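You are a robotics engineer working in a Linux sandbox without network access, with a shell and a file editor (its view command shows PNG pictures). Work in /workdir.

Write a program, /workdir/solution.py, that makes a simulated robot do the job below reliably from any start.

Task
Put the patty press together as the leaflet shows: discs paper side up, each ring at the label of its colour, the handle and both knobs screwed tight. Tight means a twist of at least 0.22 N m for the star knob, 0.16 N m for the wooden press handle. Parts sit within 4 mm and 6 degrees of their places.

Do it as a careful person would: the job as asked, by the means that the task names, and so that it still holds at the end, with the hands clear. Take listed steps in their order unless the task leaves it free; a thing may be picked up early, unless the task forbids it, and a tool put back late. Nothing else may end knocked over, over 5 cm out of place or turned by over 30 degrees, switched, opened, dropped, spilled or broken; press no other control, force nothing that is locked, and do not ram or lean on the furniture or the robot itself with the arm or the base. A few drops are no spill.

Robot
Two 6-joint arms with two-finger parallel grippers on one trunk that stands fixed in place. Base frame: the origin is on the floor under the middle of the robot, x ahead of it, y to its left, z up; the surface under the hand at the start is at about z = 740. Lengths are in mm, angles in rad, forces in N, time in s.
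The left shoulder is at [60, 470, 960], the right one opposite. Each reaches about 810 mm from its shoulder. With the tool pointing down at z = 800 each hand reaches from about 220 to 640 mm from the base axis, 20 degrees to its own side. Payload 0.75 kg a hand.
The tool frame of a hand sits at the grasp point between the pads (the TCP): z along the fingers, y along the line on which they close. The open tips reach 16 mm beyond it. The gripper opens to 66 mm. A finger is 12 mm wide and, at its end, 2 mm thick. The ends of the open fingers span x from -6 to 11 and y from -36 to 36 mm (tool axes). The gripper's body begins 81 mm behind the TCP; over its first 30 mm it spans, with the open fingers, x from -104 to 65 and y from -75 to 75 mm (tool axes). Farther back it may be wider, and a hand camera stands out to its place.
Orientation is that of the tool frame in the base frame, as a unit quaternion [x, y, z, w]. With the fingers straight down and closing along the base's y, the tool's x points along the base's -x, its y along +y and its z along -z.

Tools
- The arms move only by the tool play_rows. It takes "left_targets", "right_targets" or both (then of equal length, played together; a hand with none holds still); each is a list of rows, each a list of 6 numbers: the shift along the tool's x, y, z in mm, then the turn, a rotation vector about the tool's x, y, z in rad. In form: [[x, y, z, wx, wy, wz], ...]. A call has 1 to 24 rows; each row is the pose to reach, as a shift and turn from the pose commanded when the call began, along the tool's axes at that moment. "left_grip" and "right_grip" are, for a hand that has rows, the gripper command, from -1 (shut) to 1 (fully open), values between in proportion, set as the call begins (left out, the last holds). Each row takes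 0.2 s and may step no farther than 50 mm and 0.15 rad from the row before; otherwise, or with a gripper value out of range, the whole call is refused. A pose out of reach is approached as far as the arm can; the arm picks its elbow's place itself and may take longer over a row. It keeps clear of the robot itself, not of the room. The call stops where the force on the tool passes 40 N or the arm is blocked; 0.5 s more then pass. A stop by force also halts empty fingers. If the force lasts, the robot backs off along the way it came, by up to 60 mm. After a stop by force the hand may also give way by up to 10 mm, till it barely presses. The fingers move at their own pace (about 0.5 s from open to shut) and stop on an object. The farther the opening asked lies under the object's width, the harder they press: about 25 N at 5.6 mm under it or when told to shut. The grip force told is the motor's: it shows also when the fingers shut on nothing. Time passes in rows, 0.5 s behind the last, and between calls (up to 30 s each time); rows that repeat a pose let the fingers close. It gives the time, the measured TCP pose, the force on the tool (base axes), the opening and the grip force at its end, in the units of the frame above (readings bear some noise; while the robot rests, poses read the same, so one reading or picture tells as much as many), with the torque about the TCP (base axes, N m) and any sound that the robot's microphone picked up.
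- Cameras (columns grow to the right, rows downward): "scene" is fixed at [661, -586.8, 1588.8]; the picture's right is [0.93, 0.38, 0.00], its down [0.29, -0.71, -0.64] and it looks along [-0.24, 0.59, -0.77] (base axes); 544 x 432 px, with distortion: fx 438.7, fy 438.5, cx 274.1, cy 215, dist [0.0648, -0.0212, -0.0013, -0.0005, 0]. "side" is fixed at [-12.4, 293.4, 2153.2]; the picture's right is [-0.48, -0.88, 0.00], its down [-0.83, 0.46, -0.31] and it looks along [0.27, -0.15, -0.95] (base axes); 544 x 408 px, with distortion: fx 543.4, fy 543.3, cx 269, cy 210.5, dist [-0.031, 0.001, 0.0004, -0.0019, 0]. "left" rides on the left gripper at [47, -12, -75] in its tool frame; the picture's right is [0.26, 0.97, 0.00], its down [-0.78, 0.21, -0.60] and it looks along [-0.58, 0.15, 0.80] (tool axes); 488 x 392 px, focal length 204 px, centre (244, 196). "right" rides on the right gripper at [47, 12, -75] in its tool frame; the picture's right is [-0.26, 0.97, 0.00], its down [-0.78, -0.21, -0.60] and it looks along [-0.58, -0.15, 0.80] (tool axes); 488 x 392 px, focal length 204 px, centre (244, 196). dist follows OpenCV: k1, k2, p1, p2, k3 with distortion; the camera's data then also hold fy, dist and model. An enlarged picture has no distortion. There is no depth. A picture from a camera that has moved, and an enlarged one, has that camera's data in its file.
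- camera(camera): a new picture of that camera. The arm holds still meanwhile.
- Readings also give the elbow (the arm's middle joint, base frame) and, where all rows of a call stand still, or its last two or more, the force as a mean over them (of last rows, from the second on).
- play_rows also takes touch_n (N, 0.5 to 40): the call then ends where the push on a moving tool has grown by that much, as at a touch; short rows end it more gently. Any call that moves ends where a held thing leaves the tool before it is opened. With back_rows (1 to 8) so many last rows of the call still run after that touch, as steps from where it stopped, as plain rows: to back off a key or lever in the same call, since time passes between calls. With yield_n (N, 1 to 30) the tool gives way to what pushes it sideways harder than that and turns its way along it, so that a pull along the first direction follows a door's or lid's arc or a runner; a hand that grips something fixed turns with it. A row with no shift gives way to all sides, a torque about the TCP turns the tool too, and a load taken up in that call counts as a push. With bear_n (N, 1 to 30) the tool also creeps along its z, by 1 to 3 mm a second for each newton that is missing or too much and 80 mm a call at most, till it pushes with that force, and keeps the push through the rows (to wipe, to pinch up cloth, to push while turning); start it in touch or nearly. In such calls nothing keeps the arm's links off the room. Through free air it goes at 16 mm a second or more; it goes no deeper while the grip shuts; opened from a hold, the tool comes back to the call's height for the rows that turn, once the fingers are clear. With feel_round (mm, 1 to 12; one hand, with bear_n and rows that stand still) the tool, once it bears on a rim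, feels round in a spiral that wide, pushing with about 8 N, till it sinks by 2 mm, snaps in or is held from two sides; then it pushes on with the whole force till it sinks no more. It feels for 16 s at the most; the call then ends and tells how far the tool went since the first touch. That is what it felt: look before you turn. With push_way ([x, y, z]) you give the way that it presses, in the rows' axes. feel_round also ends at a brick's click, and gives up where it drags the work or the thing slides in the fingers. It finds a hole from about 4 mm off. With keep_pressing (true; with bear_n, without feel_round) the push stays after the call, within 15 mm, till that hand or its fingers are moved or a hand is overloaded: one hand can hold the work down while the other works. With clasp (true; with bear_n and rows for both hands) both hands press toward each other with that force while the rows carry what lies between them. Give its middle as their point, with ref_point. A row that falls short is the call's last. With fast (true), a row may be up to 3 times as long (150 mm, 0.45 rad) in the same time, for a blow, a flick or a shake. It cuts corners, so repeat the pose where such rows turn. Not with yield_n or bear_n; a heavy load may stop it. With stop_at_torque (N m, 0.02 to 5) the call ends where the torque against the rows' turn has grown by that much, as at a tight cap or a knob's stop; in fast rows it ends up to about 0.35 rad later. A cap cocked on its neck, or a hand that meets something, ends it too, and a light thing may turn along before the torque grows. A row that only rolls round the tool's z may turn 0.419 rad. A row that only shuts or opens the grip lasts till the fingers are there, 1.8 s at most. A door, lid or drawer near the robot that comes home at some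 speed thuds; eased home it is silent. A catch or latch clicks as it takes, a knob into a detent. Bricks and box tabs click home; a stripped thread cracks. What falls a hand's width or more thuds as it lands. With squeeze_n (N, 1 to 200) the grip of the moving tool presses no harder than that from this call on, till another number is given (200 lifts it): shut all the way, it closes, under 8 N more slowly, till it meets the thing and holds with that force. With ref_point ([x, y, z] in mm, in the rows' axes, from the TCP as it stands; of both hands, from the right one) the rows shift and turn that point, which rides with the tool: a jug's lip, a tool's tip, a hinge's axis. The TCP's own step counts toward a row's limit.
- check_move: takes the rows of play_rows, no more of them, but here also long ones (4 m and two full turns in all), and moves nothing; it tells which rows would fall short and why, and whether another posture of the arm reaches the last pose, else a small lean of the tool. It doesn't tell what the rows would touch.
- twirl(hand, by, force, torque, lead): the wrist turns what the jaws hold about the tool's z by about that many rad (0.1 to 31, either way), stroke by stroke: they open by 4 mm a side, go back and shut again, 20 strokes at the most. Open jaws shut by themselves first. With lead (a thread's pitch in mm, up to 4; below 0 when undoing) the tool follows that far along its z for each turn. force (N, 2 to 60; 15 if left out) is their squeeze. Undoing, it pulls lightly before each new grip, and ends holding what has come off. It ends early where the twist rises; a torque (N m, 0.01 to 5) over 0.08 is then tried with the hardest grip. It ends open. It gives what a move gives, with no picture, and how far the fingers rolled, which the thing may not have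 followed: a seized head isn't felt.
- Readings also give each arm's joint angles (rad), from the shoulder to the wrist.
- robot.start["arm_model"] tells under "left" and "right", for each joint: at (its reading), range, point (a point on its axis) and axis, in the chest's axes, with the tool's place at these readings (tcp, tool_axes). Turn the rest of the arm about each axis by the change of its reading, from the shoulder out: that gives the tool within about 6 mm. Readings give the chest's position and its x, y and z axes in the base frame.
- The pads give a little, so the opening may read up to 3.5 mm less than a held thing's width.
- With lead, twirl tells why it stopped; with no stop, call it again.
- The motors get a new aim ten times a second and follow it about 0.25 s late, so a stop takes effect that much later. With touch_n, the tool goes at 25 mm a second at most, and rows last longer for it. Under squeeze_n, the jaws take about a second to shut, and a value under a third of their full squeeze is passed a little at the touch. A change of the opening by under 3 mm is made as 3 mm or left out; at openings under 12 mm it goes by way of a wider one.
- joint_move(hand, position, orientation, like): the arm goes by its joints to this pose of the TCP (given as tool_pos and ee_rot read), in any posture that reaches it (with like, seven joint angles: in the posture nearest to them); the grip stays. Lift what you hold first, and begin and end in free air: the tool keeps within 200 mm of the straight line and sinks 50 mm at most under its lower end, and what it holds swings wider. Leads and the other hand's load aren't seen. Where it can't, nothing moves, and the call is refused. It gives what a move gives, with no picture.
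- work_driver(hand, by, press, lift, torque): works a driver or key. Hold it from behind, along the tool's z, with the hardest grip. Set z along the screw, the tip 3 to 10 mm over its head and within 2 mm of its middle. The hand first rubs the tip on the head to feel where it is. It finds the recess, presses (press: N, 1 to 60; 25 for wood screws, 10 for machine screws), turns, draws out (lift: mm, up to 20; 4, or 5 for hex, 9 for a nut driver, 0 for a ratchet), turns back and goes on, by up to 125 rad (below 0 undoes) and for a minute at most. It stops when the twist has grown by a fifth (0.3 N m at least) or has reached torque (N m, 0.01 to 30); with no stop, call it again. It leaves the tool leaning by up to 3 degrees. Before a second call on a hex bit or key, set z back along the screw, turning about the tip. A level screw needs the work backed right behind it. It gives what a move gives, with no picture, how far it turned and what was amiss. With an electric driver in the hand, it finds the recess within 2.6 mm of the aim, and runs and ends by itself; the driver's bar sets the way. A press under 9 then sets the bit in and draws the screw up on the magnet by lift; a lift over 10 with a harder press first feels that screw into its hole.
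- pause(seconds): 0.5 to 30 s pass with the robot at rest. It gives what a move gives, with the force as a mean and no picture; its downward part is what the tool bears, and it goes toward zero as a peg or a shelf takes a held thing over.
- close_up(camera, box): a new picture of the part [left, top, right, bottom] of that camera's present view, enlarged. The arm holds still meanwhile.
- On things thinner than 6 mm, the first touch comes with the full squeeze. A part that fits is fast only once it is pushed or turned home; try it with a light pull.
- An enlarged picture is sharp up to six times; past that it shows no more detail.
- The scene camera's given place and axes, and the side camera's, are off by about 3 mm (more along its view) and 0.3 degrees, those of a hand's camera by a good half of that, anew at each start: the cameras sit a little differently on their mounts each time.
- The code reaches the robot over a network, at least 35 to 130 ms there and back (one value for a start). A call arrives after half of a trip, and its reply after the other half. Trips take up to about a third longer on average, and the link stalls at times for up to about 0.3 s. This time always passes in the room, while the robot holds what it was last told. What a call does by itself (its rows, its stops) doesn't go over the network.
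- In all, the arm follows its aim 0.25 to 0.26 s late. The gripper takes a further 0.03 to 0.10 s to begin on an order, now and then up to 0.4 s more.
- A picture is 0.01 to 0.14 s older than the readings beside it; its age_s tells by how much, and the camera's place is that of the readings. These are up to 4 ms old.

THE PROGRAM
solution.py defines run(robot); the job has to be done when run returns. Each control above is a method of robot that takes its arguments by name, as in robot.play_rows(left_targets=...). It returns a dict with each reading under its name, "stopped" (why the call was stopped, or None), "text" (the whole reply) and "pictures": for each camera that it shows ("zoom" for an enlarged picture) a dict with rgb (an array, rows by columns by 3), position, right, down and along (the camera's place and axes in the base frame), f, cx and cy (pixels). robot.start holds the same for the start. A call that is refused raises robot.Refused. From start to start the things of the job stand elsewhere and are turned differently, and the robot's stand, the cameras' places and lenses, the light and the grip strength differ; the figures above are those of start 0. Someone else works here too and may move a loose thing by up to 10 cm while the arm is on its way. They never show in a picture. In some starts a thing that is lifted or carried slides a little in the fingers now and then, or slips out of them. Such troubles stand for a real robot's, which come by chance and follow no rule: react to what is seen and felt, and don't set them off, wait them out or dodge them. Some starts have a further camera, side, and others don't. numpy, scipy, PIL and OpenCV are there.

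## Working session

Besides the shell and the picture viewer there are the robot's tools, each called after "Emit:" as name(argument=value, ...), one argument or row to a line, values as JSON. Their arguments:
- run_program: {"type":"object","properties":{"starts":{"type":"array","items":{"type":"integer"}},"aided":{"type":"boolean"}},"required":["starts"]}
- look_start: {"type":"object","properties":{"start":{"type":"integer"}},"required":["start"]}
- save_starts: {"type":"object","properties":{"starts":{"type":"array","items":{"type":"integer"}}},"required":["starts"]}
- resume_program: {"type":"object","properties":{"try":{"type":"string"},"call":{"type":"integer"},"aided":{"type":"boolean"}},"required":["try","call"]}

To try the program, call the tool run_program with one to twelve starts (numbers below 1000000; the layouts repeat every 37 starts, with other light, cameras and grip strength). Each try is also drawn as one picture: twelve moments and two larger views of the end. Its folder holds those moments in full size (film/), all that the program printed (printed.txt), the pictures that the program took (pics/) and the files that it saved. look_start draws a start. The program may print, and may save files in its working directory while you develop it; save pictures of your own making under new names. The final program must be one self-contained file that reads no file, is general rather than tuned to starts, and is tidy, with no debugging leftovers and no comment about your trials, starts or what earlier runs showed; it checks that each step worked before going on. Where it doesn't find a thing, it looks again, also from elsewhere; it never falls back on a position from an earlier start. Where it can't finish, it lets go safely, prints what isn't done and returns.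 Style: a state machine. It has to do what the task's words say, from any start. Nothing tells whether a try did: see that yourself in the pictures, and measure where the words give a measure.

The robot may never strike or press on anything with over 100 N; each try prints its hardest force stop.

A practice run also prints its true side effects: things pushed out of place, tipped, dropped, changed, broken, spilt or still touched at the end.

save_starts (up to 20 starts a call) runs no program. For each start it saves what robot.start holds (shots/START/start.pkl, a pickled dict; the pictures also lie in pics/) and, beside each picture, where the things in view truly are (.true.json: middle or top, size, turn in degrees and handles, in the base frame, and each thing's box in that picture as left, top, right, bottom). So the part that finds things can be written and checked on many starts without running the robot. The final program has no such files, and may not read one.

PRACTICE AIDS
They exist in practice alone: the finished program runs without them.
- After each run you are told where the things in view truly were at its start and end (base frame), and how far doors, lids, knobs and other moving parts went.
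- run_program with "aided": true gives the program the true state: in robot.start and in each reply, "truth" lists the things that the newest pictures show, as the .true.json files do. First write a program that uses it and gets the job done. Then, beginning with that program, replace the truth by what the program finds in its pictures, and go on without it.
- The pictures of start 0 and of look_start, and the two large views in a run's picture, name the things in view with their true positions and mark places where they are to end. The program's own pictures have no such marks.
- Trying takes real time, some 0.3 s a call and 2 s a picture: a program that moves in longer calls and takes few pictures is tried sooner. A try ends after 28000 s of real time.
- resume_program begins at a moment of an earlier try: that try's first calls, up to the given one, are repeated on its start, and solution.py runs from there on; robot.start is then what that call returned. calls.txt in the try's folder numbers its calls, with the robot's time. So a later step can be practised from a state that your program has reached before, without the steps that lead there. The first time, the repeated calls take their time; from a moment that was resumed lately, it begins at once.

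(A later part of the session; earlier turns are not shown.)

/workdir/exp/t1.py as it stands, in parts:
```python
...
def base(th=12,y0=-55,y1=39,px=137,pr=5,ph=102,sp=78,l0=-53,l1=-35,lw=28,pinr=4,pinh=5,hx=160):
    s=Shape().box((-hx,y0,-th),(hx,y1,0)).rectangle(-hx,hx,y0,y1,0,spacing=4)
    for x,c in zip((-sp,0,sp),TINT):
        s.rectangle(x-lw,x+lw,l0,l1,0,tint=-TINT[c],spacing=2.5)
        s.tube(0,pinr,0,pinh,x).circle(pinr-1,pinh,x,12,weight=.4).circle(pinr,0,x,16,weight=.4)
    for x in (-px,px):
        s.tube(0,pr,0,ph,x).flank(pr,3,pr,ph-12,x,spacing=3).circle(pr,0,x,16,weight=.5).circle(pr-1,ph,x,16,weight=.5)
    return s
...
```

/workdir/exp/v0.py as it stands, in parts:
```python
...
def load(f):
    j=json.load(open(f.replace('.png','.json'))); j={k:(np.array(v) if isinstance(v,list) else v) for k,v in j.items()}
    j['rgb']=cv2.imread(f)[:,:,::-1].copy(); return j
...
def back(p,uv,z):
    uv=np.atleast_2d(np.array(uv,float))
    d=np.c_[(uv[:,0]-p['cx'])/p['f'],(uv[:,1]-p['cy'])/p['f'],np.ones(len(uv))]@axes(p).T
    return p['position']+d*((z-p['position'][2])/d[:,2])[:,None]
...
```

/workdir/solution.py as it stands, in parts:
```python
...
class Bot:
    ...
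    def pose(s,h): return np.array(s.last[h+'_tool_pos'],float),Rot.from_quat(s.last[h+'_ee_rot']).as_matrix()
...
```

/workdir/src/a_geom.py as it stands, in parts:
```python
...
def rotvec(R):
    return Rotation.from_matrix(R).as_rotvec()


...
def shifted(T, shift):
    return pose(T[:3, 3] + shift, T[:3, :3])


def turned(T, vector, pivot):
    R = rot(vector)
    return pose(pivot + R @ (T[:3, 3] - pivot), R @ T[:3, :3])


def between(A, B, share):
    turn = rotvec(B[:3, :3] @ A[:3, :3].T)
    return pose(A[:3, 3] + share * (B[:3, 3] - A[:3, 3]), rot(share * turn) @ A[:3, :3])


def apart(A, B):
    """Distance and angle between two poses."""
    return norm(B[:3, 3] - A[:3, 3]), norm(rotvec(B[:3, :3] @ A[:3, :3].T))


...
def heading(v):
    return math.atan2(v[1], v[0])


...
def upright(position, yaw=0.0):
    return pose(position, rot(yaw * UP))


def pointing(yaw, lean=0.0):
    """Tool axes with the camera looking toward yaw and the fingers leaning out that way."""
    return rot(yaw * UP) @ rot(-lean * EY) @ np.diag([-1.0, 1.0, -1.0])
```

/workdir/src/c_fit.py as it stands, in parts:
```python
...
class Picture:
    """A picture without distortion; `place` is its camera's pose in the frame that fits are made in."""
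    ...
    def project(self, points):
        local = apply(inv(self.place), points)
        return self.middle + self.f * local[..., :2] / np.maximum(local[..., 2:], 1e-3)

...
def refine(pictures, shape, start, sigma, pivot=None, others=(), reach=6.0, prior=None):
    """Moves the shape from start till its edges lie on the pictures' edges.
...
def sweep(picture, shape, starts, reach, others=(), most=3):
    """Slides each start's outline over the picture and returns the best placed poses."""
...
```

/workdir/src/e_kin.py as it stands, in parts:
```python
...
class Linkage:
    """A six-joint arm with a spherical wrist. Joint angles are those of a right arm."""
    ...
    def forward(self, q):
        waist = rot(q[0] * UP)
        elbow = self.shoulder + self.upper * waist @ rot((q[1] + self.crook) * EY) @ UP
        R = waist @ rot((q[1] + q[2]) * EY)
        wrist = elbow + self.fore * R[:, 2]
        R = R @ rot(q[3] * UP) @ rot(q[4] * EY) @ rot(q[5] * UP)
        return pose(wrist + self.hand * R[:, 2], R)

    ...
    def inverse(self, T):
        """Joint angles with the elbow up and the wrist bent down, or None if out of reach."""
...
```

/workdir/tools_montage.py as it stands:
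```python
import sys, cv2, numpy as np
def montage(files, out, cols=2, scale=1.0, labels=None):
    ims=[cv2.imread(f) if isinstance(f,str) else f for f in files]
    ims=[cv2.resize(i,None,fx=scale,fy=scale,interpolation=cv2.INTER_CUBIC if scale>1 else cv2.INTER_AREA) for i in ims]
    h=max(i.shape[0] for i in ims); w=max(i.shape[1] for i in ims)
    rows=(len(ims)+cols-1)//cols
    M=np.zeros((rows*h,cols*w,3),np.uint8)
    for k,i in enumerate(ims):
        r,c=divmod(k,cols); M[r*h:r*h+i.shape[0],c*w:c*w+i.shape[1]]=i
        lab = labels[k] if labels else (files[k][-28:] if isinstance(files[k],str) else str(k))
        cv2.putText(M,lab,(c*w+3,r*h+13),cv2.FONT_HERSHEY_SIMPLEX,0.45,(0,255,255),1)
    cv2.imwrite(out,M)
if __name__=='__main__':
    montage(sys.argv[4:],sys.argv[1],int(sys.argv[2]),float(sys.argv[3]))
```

```bash
cd /workdir; cat > exp/lib1.py <<'EOF'
import pickle,time
np.set_printoptions(precision=2, suppress=True, linewidth=200)
LAG=np.array([[-3.5,3.5],[-20,7],[-9,10],[-3,3],[-5,5],[-2,4]])/1000
LOG=[]
class A:
    def __init__(s,robot,side):
        s.robot,s.side=robot,side; s.k=Linkage(robot.start,side); s.take(robot.start); s.cmd=s.read.copy()
    def take(s,r):
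        s.last=r; h=s.side
        s.read=pose(r[h+'_tool_pos'],Rotation.from_quat(r[h+'_ee_rot']).as_matrix()); s.width=r[h+'_gripper_width']
        s.F=np.array(r[h+'_ft_force']); s.M=np.array(r[h+'_wrist_torque'])
        if r['stopped']: print('STOP',r['stopped']); s.cmd=s.read.copy()
        return r
    def play(s,path,grip=None,**kw):
        while path:
            part,path=path[:24],path[24:]; back=inv(s.cmd)
            a={s.side+'_targets':[[*map(float,(back@T)[:3,3]),*map(float,rotvec((back@T)[:3,:3]))] for T in part]}
            if grip is not None: a[s.side+'_grip']=grip
            r=s.robot.play_rows(**a,**kw); s.cmd=part[-1]; s.take(r)
            if r['stopped']: break
        return r
    def line(s,T,step=30,hold=0,**kw):
        d,a=apart(s.cmd,T); n=max(1,math.ceil(max(d/step,a/0.12)))
        return s.play([between(s.cmd,T,(k+1)/n) for k in range(n)]+[T]*hold,**kw)
    def joint(s,T,**kw):
        q0,q1=s.k.inverse(s.cmd),s.k.inverse(T); n=1
        while True:
            P=[s.k.forward(q0+(q1-q0)*k/n) for k in range(n+1)]
            if all(d<35 and a<0.13 for d,a in map(apart,P,P[1:])): break
            n+=1
        return s.play(P[1:]+[T],**kw)
    def settle(s,T,tol=0.4,most=6,say=False):
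        want=s.k.inverse(T)
        for i in range(most):
            d,a=apart(s.read,T)
            if say: print('   settle',i,(s.read-T)[:3,3],round(a/DEG,2),((s.k.inverse(s.cmd)-s.k.inverse(s.read))*1000).round())
            if d<tol and a<0.5*DEG: break
            q=s.k.inverse(s.read); e=want-q; lag=s.k.inverse(s.cmd)-q
            need=np.where(e>0,np.maximum(lag,0.7*LAG[:,1]),np.minimum(lag,0.7*LAG[:,0]))
            small=np.abs(e)<np.array([.3,.4,.6,2,2,3])/1000
            s.line(s.k.forward(np.where(small,q+lag,want+need)),step=10,hold=1)
    def grip(s,g,**kw): return s.play([s.cmd]*4,grip=g,**kw)
    def pic(s,box=None,tag=''):
        r=s.robot.camera(camera=s.side) if box is None else s.robot.close_up(camera=s.side,box=[int(v) for v in box])
        d=r['pictures'][s.side if box is None else 'zoom']; LOG.append(dict(side=s.side,tag=tag,data=d,read=s.read,width=s.width,cmd=s.cmd,truth=r.get('truth'))); return Picture(d)
    def show(s,tag=''): print(tag,s.side,'pos',s.read[:3,3],'err',(s.read-s.cmd)[:3,3],'F',s.F,'M',s.M,'w',s.width,s.last[s.side+'_grasp_force'],'t',s.last['clock'])
    def radial(s,p): return heading(np.array(p,float)-s.k.shoulder)
def save(): pickle.dump(LOG,open('log.pkl','wb'))
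EOF
cat > mkexp <<'EOF'
#!/bin/bash
cd /workdir; cat src/[a-e]_*.py exp/lib1.py "$@" > solution.py
EOF
chmod +x mkexp; cat > exp/e3.py <<'EOF'
def run(robot):
    L,R=A(robot,'left'),A(robot,'right')
    R.joint(pose((300,-350,1000),pointing(0)))
    T=pose((440,100,900),pointing(L.radial((440,100,0)),10*DEG)); L.joint(T); L.settle(T,say=True); L.pic(tag='step')
    for d in ((2,0,0),(2,0,0),(-2,0,0),(-2,0,0),(0,2,0),(0,2,0),(0,-2,0),(0,-2,0),(0,0,-5),(0,0,-5),(0,0,5),(0,0,5),(1,-1,0),(-1,1,0)):
        T=shifted(T,d); print(d); L.settle(T,say=True); L.pic(tag='step')
    def views(a,name,p,size):
        p=np.array(p,float)
        for yaw,lean,up in ((0,0,70),(-.6,0,40),(.6,20,45)):
            T=pose(p+(0,0,up),pointing(a.radial(p)+yaw,lean*DEG))
            a.joint(shifted(T,(0,0,60))); a.line(T,hold=2); w=a.pic(tag=name); u=w.project(p); r=size*w.f/norm(p-w.place[:3,3])+12
            a.pic(np.clip([u[0]-r*1.245,u[1]-r,u[0]+r*1.245,u[1]+r],0,[488,392]*2),tag=name); a.line(shifted(T,(0,0,60)))
    views(L,'disc',(315,286,745),28); views(L,'ring',(403,228,753),36); views(L,'follower',(515,260,758),32)
    for a,p in ((L,(450,330,900)),(R,(450,-380,900))):
        a.joint(pose(p,pointing(0,-20*DEG)))
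        for g in (1,.5,0,-.4,-.7,-1):
            a.grip(g); a.pic(tag='finger'); a.pic((140,100,364,280),tag='finger')
        a.grip(1)
    views(R,'sleeve',(382,-221,763),28); views(R,'spring',(507,-224,755),20); views(R,'knob',(317,-226,752),25); views(R,'handle',(448,-270,757),36)
    views(R,'bar',(331,-135,752),40)
    save()
EOF
./mkexp exp/e3.py; ./py -c "
from v0 import *
p=load('runs/002_start0/pics/004_zoom.png'); print(back(p,[(283,340)],757))"
```

```text
[[ 441.44 -266.55  757.  ]]
```

Emit:
run_program(
  starts=[0],
  aided=true,
)

```text
start 0: the program ran to its end; ended at 252 s after 262 calls; force stops 0; side effects: none; picture: runs/006_start0/film.png
truly, at the start (base frame, mm): patty press base middle [478.0, -7.0, 797.0], turned -85.0 degrees; lifter disc middle [325.0, 203.0, 744.0], turned -91.0 degrees; red mould ring middle [529.0, 443.0, 753.0], turned 151.0 degrees; press follower middle [515.0, 260.0, 758.0], turned 180.0 degrees; lifter disc middle [315.0, 286.0, 744.0], turned 29.0 degrees; yellow mould ring middle [403.0, 228.0, 753.0], turned 83.0 degrees; press follower middle [648.0, 298.0, 758.0], turned -125.0 degrees; lifter disc middle [338.0, 406.0, 744.0], turned 63.0 degrees; green mould ring middle [529.0, 334.0, 753.0], turned -94.0 degrees; press follower middle [628.0, 393.0, 758.0], turned 13.0 degrees; press bar middle [329.0, 2.0, 752.0], turned -89.0 degrees; stop sleeve middle [382.0, -221.0, 763.0], turned -53.0 degrees; press spring middle [507.0, -224.0, 755.0], turned 157.0 degrees; stop sleeve middle [383.0, -112.0, 763.0], turned 24.0 degrees; press spring middle [274.0, -159.0, 755.0], turned 51.0 degrees; star knob middle [317.0, -226.0, 752.0], turned -45.0 degrees
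truly, at the end (base frame, mm): patty press base middle [478.0, -7.0, 797.0], turned -85.0 degrees; lifter disc middle [325.0, 203.0, 744.0], turned -91.0 degrees; red mould ring middle [529.0, 443.0, 753.0], turned 151.0 degrees; press follower middle [515.0, 260.0, 758.0], turned 180.0 degrees; lifter disc middle [315.0, 286.0, 744.0], turned 29.0 degrees; yellow mould ring middle [403.0, 228.0, 753.0], turned 83.0 degrees; press follower middle [648.0, 298.0, 758.0], turned -125.0 degrees; lifter disc middle [338.0, 406.0, 744.0], turned 63.0 degrees; green mould ring middle [529.0, 334.0, 753.0], turned -94.0 degrees; press follower middle [628.0, 393.0, 758.0], turned 13.0 degrees; press bar middle [329.0, 2.0, 752.0], turned -89.0 degrees; stop sleeve middle [382.0, -221.0, 763.0], turned -53.0 degrees; press spring middle [507.0, -224.0, 755.0], turned 157.0 degrees; stop sleeve middle [383.0, -112.0, 763.0], turned 24.0 degrees; press spring middle [274.0, -159.0, 755.0], turned 51.0 degrees; star knob middle [317.0, -226.0, 752.0], turned -45.0 degrees
ttle 2 [ 0.7 -1.9  0.6] 0.09 [ -4.   1.   6.   3. -12.   0.]
   settle 3 [ 0.9 -1.1 -1.7] 0.15 [  3. -19.  10.   1.  -7.   0.]
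   settle 4 [ 0.   1.1 -1.3] 0.33 [  1. -22.  10.   3.  -0.  -3.]
   settle 5 [-0.3  0.8 -1.1] 0.26 [ -3. -22.   8.   2.  -5.   1.]
(0, 0, -5)
   settle 0 [ 0.2 -0.5  5.8] 0.29 [ -1. -23.  -3.  -3.  -5.   5.]
   settle 1 [-0.9 -0.2  0.7] 0.13 [ 4.  8.  4. -3. -5.  5.]
   settle 2 [ 0.4 -1.  -0.5] 0.27 [ 5.  5. -4. -4. -3.  3.]
   settle 3 [-0.1  0.8 -0.8] 0.58 [  4. -18.  12.  -3.  -6.  -2.]
   settle 4 [-0.6  0.5 -1.2] 0.47 [ -4. -21.  14.   1. -12.  -8.]
   settle 5 [-0.9  0.3 -2.3] 0.47 [ -4. -21.   5.   7.  -3.  -3.]
(0, 0, -5)
   settle 0 [-0.2  0.1  5.4] 0.42 [-3.  7. -8.  2.  4.  0.]
   settle 1 [ 0.  -0.1 -0.6] 0.24 [ 4.  4. 10. -5. -7.  4.]
   settle 2 [-0.3  0.5 -2.2] 0.4 [  1. -17.   7.   2.  -5.  -2.]
   settle 3 [ 1.9 -0.4 -0.3] 0.2 [ -4. -21.  -0.   2.  -6.  -2.]
   settle 4 [ 0.7 -1.1 -0.1] 0.15 [ -3. -24.  11.   1.  -6.  -1.]
   settle 5 [-0.5  0.4 -0.3] 0.2 [  2. -20.   3.   4.   1.  -3.]
(0, 0, 5)
   settle 0 [ 0.   0.6 -4.1] 0.17 [ -2.   8. -10.  -1.   5.  -1.]
   settle 1 [-0.6  0.  -0.2] 0.38 [ -2. -16.  -5.  -2.  -3.   1.]
   settle 2 [-1.2  0.5 -2.6] 0.2 [  3. -17.  -1.  -0.   2.   3.]
   settle 3 [-1.   0.3  0.1] 0.33 [  3. -17.  -6.   1.  -2.   0.]
   settle 4 [ 0.  -0.5  0.7] 0.18 [  2. -18.  11.   5.  -7.  -0.]
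   settle 5 [-0.9  0.6 -1.6] 0.12 [ -2. -17.   4.   6.  -2.  -3.]
(0, 0, 5)
   settle 0 [ 0.5  1.2 -5.7] 0.45 [-2.  4. -7. -3.  3.  1.]
   settle 1 [ 0.3  0.  -0.3] 0.38 [  3. -19.   2.  -4.  -6.  -0.]
   settle 2 [ 0.4 -0.2 -0.2] 0.29 [  3. -24.  15.  -5. -14.   1.]
   settle 3 [-0.9 -0.9 -0.4] 0.57 [  3. -21.   7.   2.  -5.   1.]
   settle 4 [-1.1 -0.2  1. ] 0.37 [ 4.  7. -6.  5. -1.  3.]
   settle 5 [0.6 0.8 0.1] 0.28 [ 3.  8.  5.  1. -2.  2.]
(1, -1, 0)
   settle 0 [-0.1  0.4 -0.8] 0.15 [-3.  2.  1. -3. -7.  2.]
   settle 1 [ 0.6 -0.6  0.3] 0.19 [ -2. -15.  -4.  -3.  -6.   1.]
   settle 2 [ 0.7 -1.8  0.7] 0.45 [ -2. -16.  10.   3.  -3.   1.]
   settle 3 [-0.5 -0.5 -0.2] 0.18 [ -2. -17.  11.   6.   3.   1.]
   settle 4 [-0.3  1.  -0.4] 0.32 [ -2. -16.   8.   3.   3.   0.]
   settle 5 [ 0.3 -0.6  0.4] 0.31 [-2.  1.  3. -2. -5. -1.]
(-1, 1, 0)
   settle 0 [ 1.9 -2.6  0.3] 0.25 [  2. -18.  16.   2.  -7.  -3.]
   settle 1 [-0.3  0.9 -5.1] 0.48 [ -4. -26.  12.   4.  -3.  -0.]
   settle 2 [ 0.1 -0.5  2.2] 0.13 [ -3. -25.   0.   0.  -4.  -1.]
   settle 3 [-0.3  0.   0. ] 0.13 [ 3.  4.  8. -3. -7.  0.]
```

```bash
cd /workdir; d=$(ls -d runs/* | tail -1); head -42 $d/printed.txt; cat > exp/t3.py <<'EOF'
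from t1 import *
LG=pickle.load(open(sys.argv[1]+'/log.pkl','rb'))
S=base(); W=upright((478,-7,752),-85*DEG)@pose((0,8,0))
for e in LG:
    if e['tag']!='step': continue
    p=Picture(e['data']); tool=e['read']
    p.covered=cv2.dilate(cv2.morphologyEx((p.smooth.max(2)<38).astype(np.uint8),cv2.MORPH_OPEN,np.ones((7,7))),np.ones((5,5)))
    c=sweep(p,S,[turned(W,a*DEG*p.place[:3,2],p.place[:3,3]) for a in (-4,-2,0,2,4)],24)
    f=max([refine([p],S,T,[10]*3+[.1]*3,pivot=tool[:3,3],prior=W,reach=10) for T in c],key=lambda f:f.support)
    true=W@inv(f.T)@tool; E=inv(tool)@true
    print(tool[:3,3],'sup %.2f'%f.support,'world dp',true[:3,3]-tool[:3,3],'tool dw',rotvec(E[:3,:3])/DEG)
Z=[e for e in LG if e['data']['f']>205 and e['tag']!='finger']
montage([e['data']['rgb'][:,:,::-1] for e in Z],'tmp/m.png',6,0.62,labels=[e['tag'] for e in Z])
EOF
./py exp/t3.py $d
```

```text
   settle 0 [-1.   1.6  1.8] 0.56 [ -1.   3.   2.  -1. -13.   5.]
   settle 1 [ 1.3 -1.1  0.1] 0.29 [ -3.   2.  11.   1. -10.   5.]
   settle 2 [-0.7  0.3 -1.3] 0.38 [ -3. -17.  12.   1.  -0.   2.]
   settle 3 [-1.6  0.9 -1.2] 0.59 [ -2. -18.  12.   0. -12.  -2.]
   settle 4 [-0.5 -1.  -0.8] 0.13 [  4. -20.  12.  -0. -10.  -1.]
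   settle 5 [-1.3  2.5 -2.5] 0.61 [  3. -20.   4.   0.   1.  -0.]
(2, 0, 0)
   settle 0 [-1.8 -0.2  0.6] 0.3 [ -2. -20.  -3.  -3.  -6.   5.]
   settle 1 [-0.4 -1.5  1.1] 0.42 [ 5.  8. -9. -3. -1.  6.]
   settle 2 [0.3 0.3 0. ] 0.3 [ 4.  6. -5. -0. -1. -1.]
   settle 3 [0.4 0.2 0. ] 0.3 [ -3. -18.  14.  -0. -11.  -2.]
   settle 4 [-0.8  0.4 -2.4] 0.22 [ -3. -19.   9.  -0.  -8.  -4.]
   settle 5 [-1.3  0.3 -0.6] 0.24 [ -2. -17. -11.   2.   4.  -2.]
(2, 0, 0)
   settle 0 [-1.7 -0.8  2.7] 0.14 [-2.  5. -3.  2. -5.  2.]
   settle 1 [0.1 0.1 0.5] 0.13 [ 3.  5.  1.  1. -9.  4.]
   settle 2 [ 1.1 -0.4 -0.2] 0.26 [  2. -15.   8.   1.  -5.   3.]
   settle 3 [-0.7  1.1 -0.9] 0.5 [ -2. -16.   8.  -1.  -2.   1.]
   settle 4 [-0.9  0.8 -0.8] 0.48 [  2. -18.   9.  -0. -10.  -2.]
   settle 5 [ 0.6 -0.4 -0.5] 0.15 [ -2. -19.   9.  -3.  -7.  -1.]
(-2, 0, 0)
   settle 0 [ 0.8  1.2 -0.4] 0.48 [ -2. -19.   8.  -3.  -4.  -1.]
   settle 1 [ 0.4  0.2 -1.9] 0.09 [ -4. -23.   7.  -1.  -2.   0.]
   settle 2 [ 0.  -0.1  1.8] 0.24 [ -4. -22.  -1.  -1.  -4.  -3.]
   settle 3 [ 0.  -1.5  0.3] 0.26 [-3.  3. 11.  2. -4. -6.]
   settle 4 [-1.5  1.5 -4.2] 0.47 [  3. -15.  -0.   0.   3.   3.]
   settle 5 [-1.1  1.2 -1.9] 0.42 [  4. -16. -11.  -4.   2.   7.]
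(-2, 0, 0)
   settle 0 [ 3.2 -0.9  2.5] 0.52 [  2. -16.  -2.   0.  -2.  -3.]
   settle 1 [ 0.   0.4 -2.9] 0.38 [ -1. -22.   7.  -3.  -3.   0.]
   settle 2 [-1.  -0.4 -0.9] 0.24 [  3. -23.   6.   1.  -4.   3.]
   settle 3 [ 0.5 -0.9  0.9] 0.21 [  3. -23.  -3.   4.  -3.   1.]
   settle 4 [-0.5  0.3  0.6] 0.21 [  3. -19.   1.   4.   1.   1.]
   settle 5 [0.3 1.1 1.7] 0.24 [ 2.  8. -6. -2. -1.  1.]
(0, 2, 0)
   settle 0 [ 0.4 -2.3  0.3] 0.21 [-1.  6. -2. -6. -7.  6.]
   settle 1 [ 0.1 -0.9 -1.8] 0.22 [  3. -20.  12.  -5.  -9.   5.]
   settle 2 [-0.3 -0.5 -1.2] 0.12 [  4. -23.  13.  -5.  -6.   5.]
   settle 3 [-0.1 -0.2 -0.8] 0.12 [  4. -25.  13.  -5.  -7.   4.]
   settle 4 [ 0.  -0.1  0. ] 0.18 [  3. -26.  14.  -3.  -8.   3.]
(0, 2, 0)
   settle 0 [ 0.  -2.1  0. ] 0.18 [  3. -26.  14.  -3.  -8.   3.]
[440.2  99.8 900.6] sup 0.99 world dp [-1.65 -1.64  4.43] tool dw [ 0.8   0.09 -3.33]
[442.3  99.2 902.7] sup 0.98 world dp [-1.82 -1.25  3.92] tool dw [ 0.8  -0.01 -3.32]
[442.8 101.2 899.6] sup 0.98 world dp [-1.81 -1.31  4.07] tool dw [ 0.79  0.   -3.32]
[443.2  99.1 902.5] sup 0.98 world dp [-2.29 -1.45  3.93] tool dw [ 0.7  -0.15 -3.33]
[440.4  99.7 900.3] sup 0.97 world dp [-1.96 -1.52  4.07] tool dw [ 0.77  0.01 -3.31]
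[440.  101.9 900. ] sup 0.97 world dp [-1.07 -1.41  3.89] tool dw [ 0.86  0.09 -3.34]
[441.4 103.  901.2] sup 0.99 world dp [-1.44 -1.37  4.18] tool dw [ 0.85  0.06 -3.33]
[439.3 102.5 898.3] sup 0.98 world dp [-1.63 -1.34  3.9 ] tool dw [ 0.79 -0.02 -3.34]
[440.2  99.5 900.8] sup 0.98 world dp [-2.06 -1.3   4.13] tool dw [ 0.68 -0.09 -3.33]
[439.8 100.1 895.4] sup 0.98 world dp [-1.73 -1.4   3.77] tool dw [ 0.83  0.04 -3.33]
[440.  100.6 890.9] sup 0.96 world dp [-1.2  -1.62  4.17] tool dw [ 0.88  0.18 -3.38]
[440.5 101.2 894.3] sup 0.98 world dp [-1.63 -1.51  4.15] tool dw [ 0.8   0.06 -3.35]
[440.9  99.4 899.2] sup 0.97 world dp [-1.53 -1.19  4.09] tool dw [ 0.82  0.05 -3.33]
[441.9  97.4 900.3] sup 0.98 world dp [-2.07 -1.32  3.69] tool dw [ 0.75 -0.09 -3.3 ]
[439.7 100.  900. ] sup 0.99 world dp [-1.72 -1.67  4.19] tool dw [ 0.77  0.05 -3.32]
```

View /workdir/tmp/m.png

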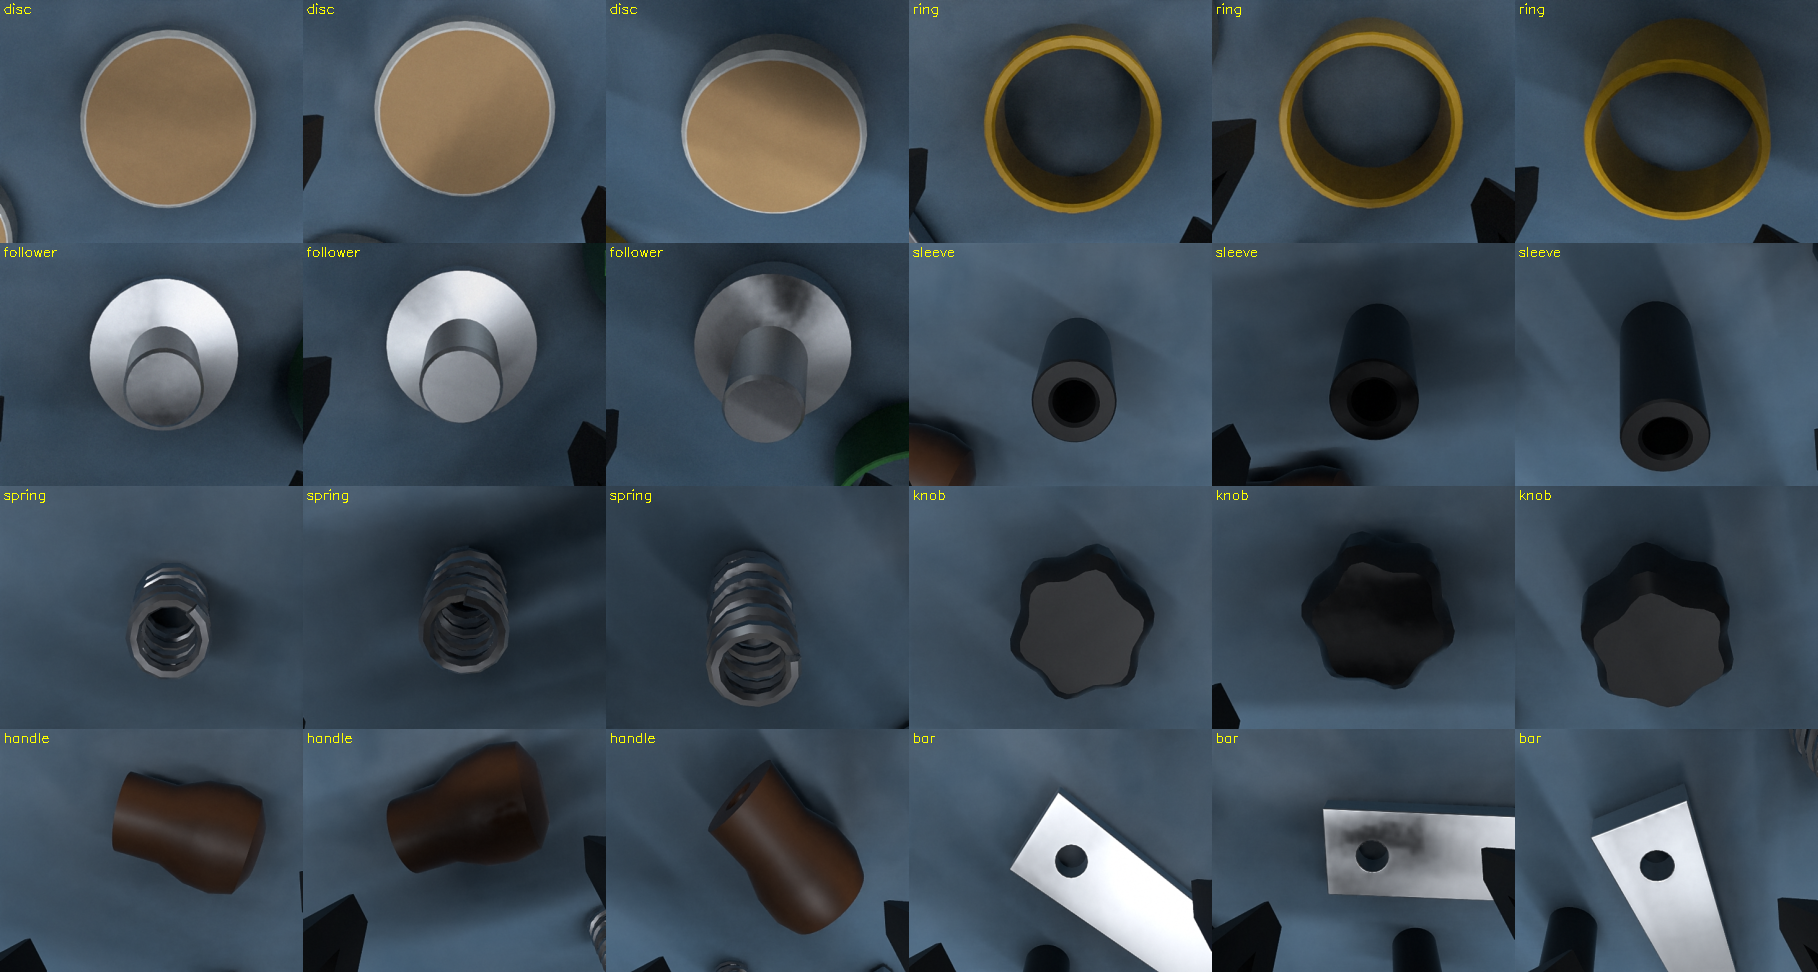

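```bash
cd /workdir; cat > exp/t4.py <<'EOF'
from dev import *
LG=pickle.load(open('runs/006_start0/log.pkl','rb'))
Z=[e for e in LG if e['data']['f']>205 and e['tag']!='finger']
sel=[2,5,8,11,14,17,18,19,20]
montage([(255*(Z[i]['data']['rgb'][:,:,::-1]/255.)**.6).astype(np.uint8) for i in sel],'tmp/m.png',3,1.2)
F=[e for e in LG if e['tag']=='finger' and e['side']=='left']
montage([(255*(e['data']['rgb'][:,:,::-1]/255.)**.5).astype(np.uint8) for e in [F[0],F[4],F[8],F[1],F[5],F[9]]],'tmp/m2.png',3,1.1,labels=[str(e['width']) for e in [F[0],F[4],F[8],F[1],F[5],F[9]]])
print([e['width'] for e in F])
EOF
./py exp/t4.py
```

```text
[65.9, 65.9, 50.0, 50.0, 32.9, 32.9, 20.0, 20.0, 10.0, 10.0, 0.0, 0.0]
```

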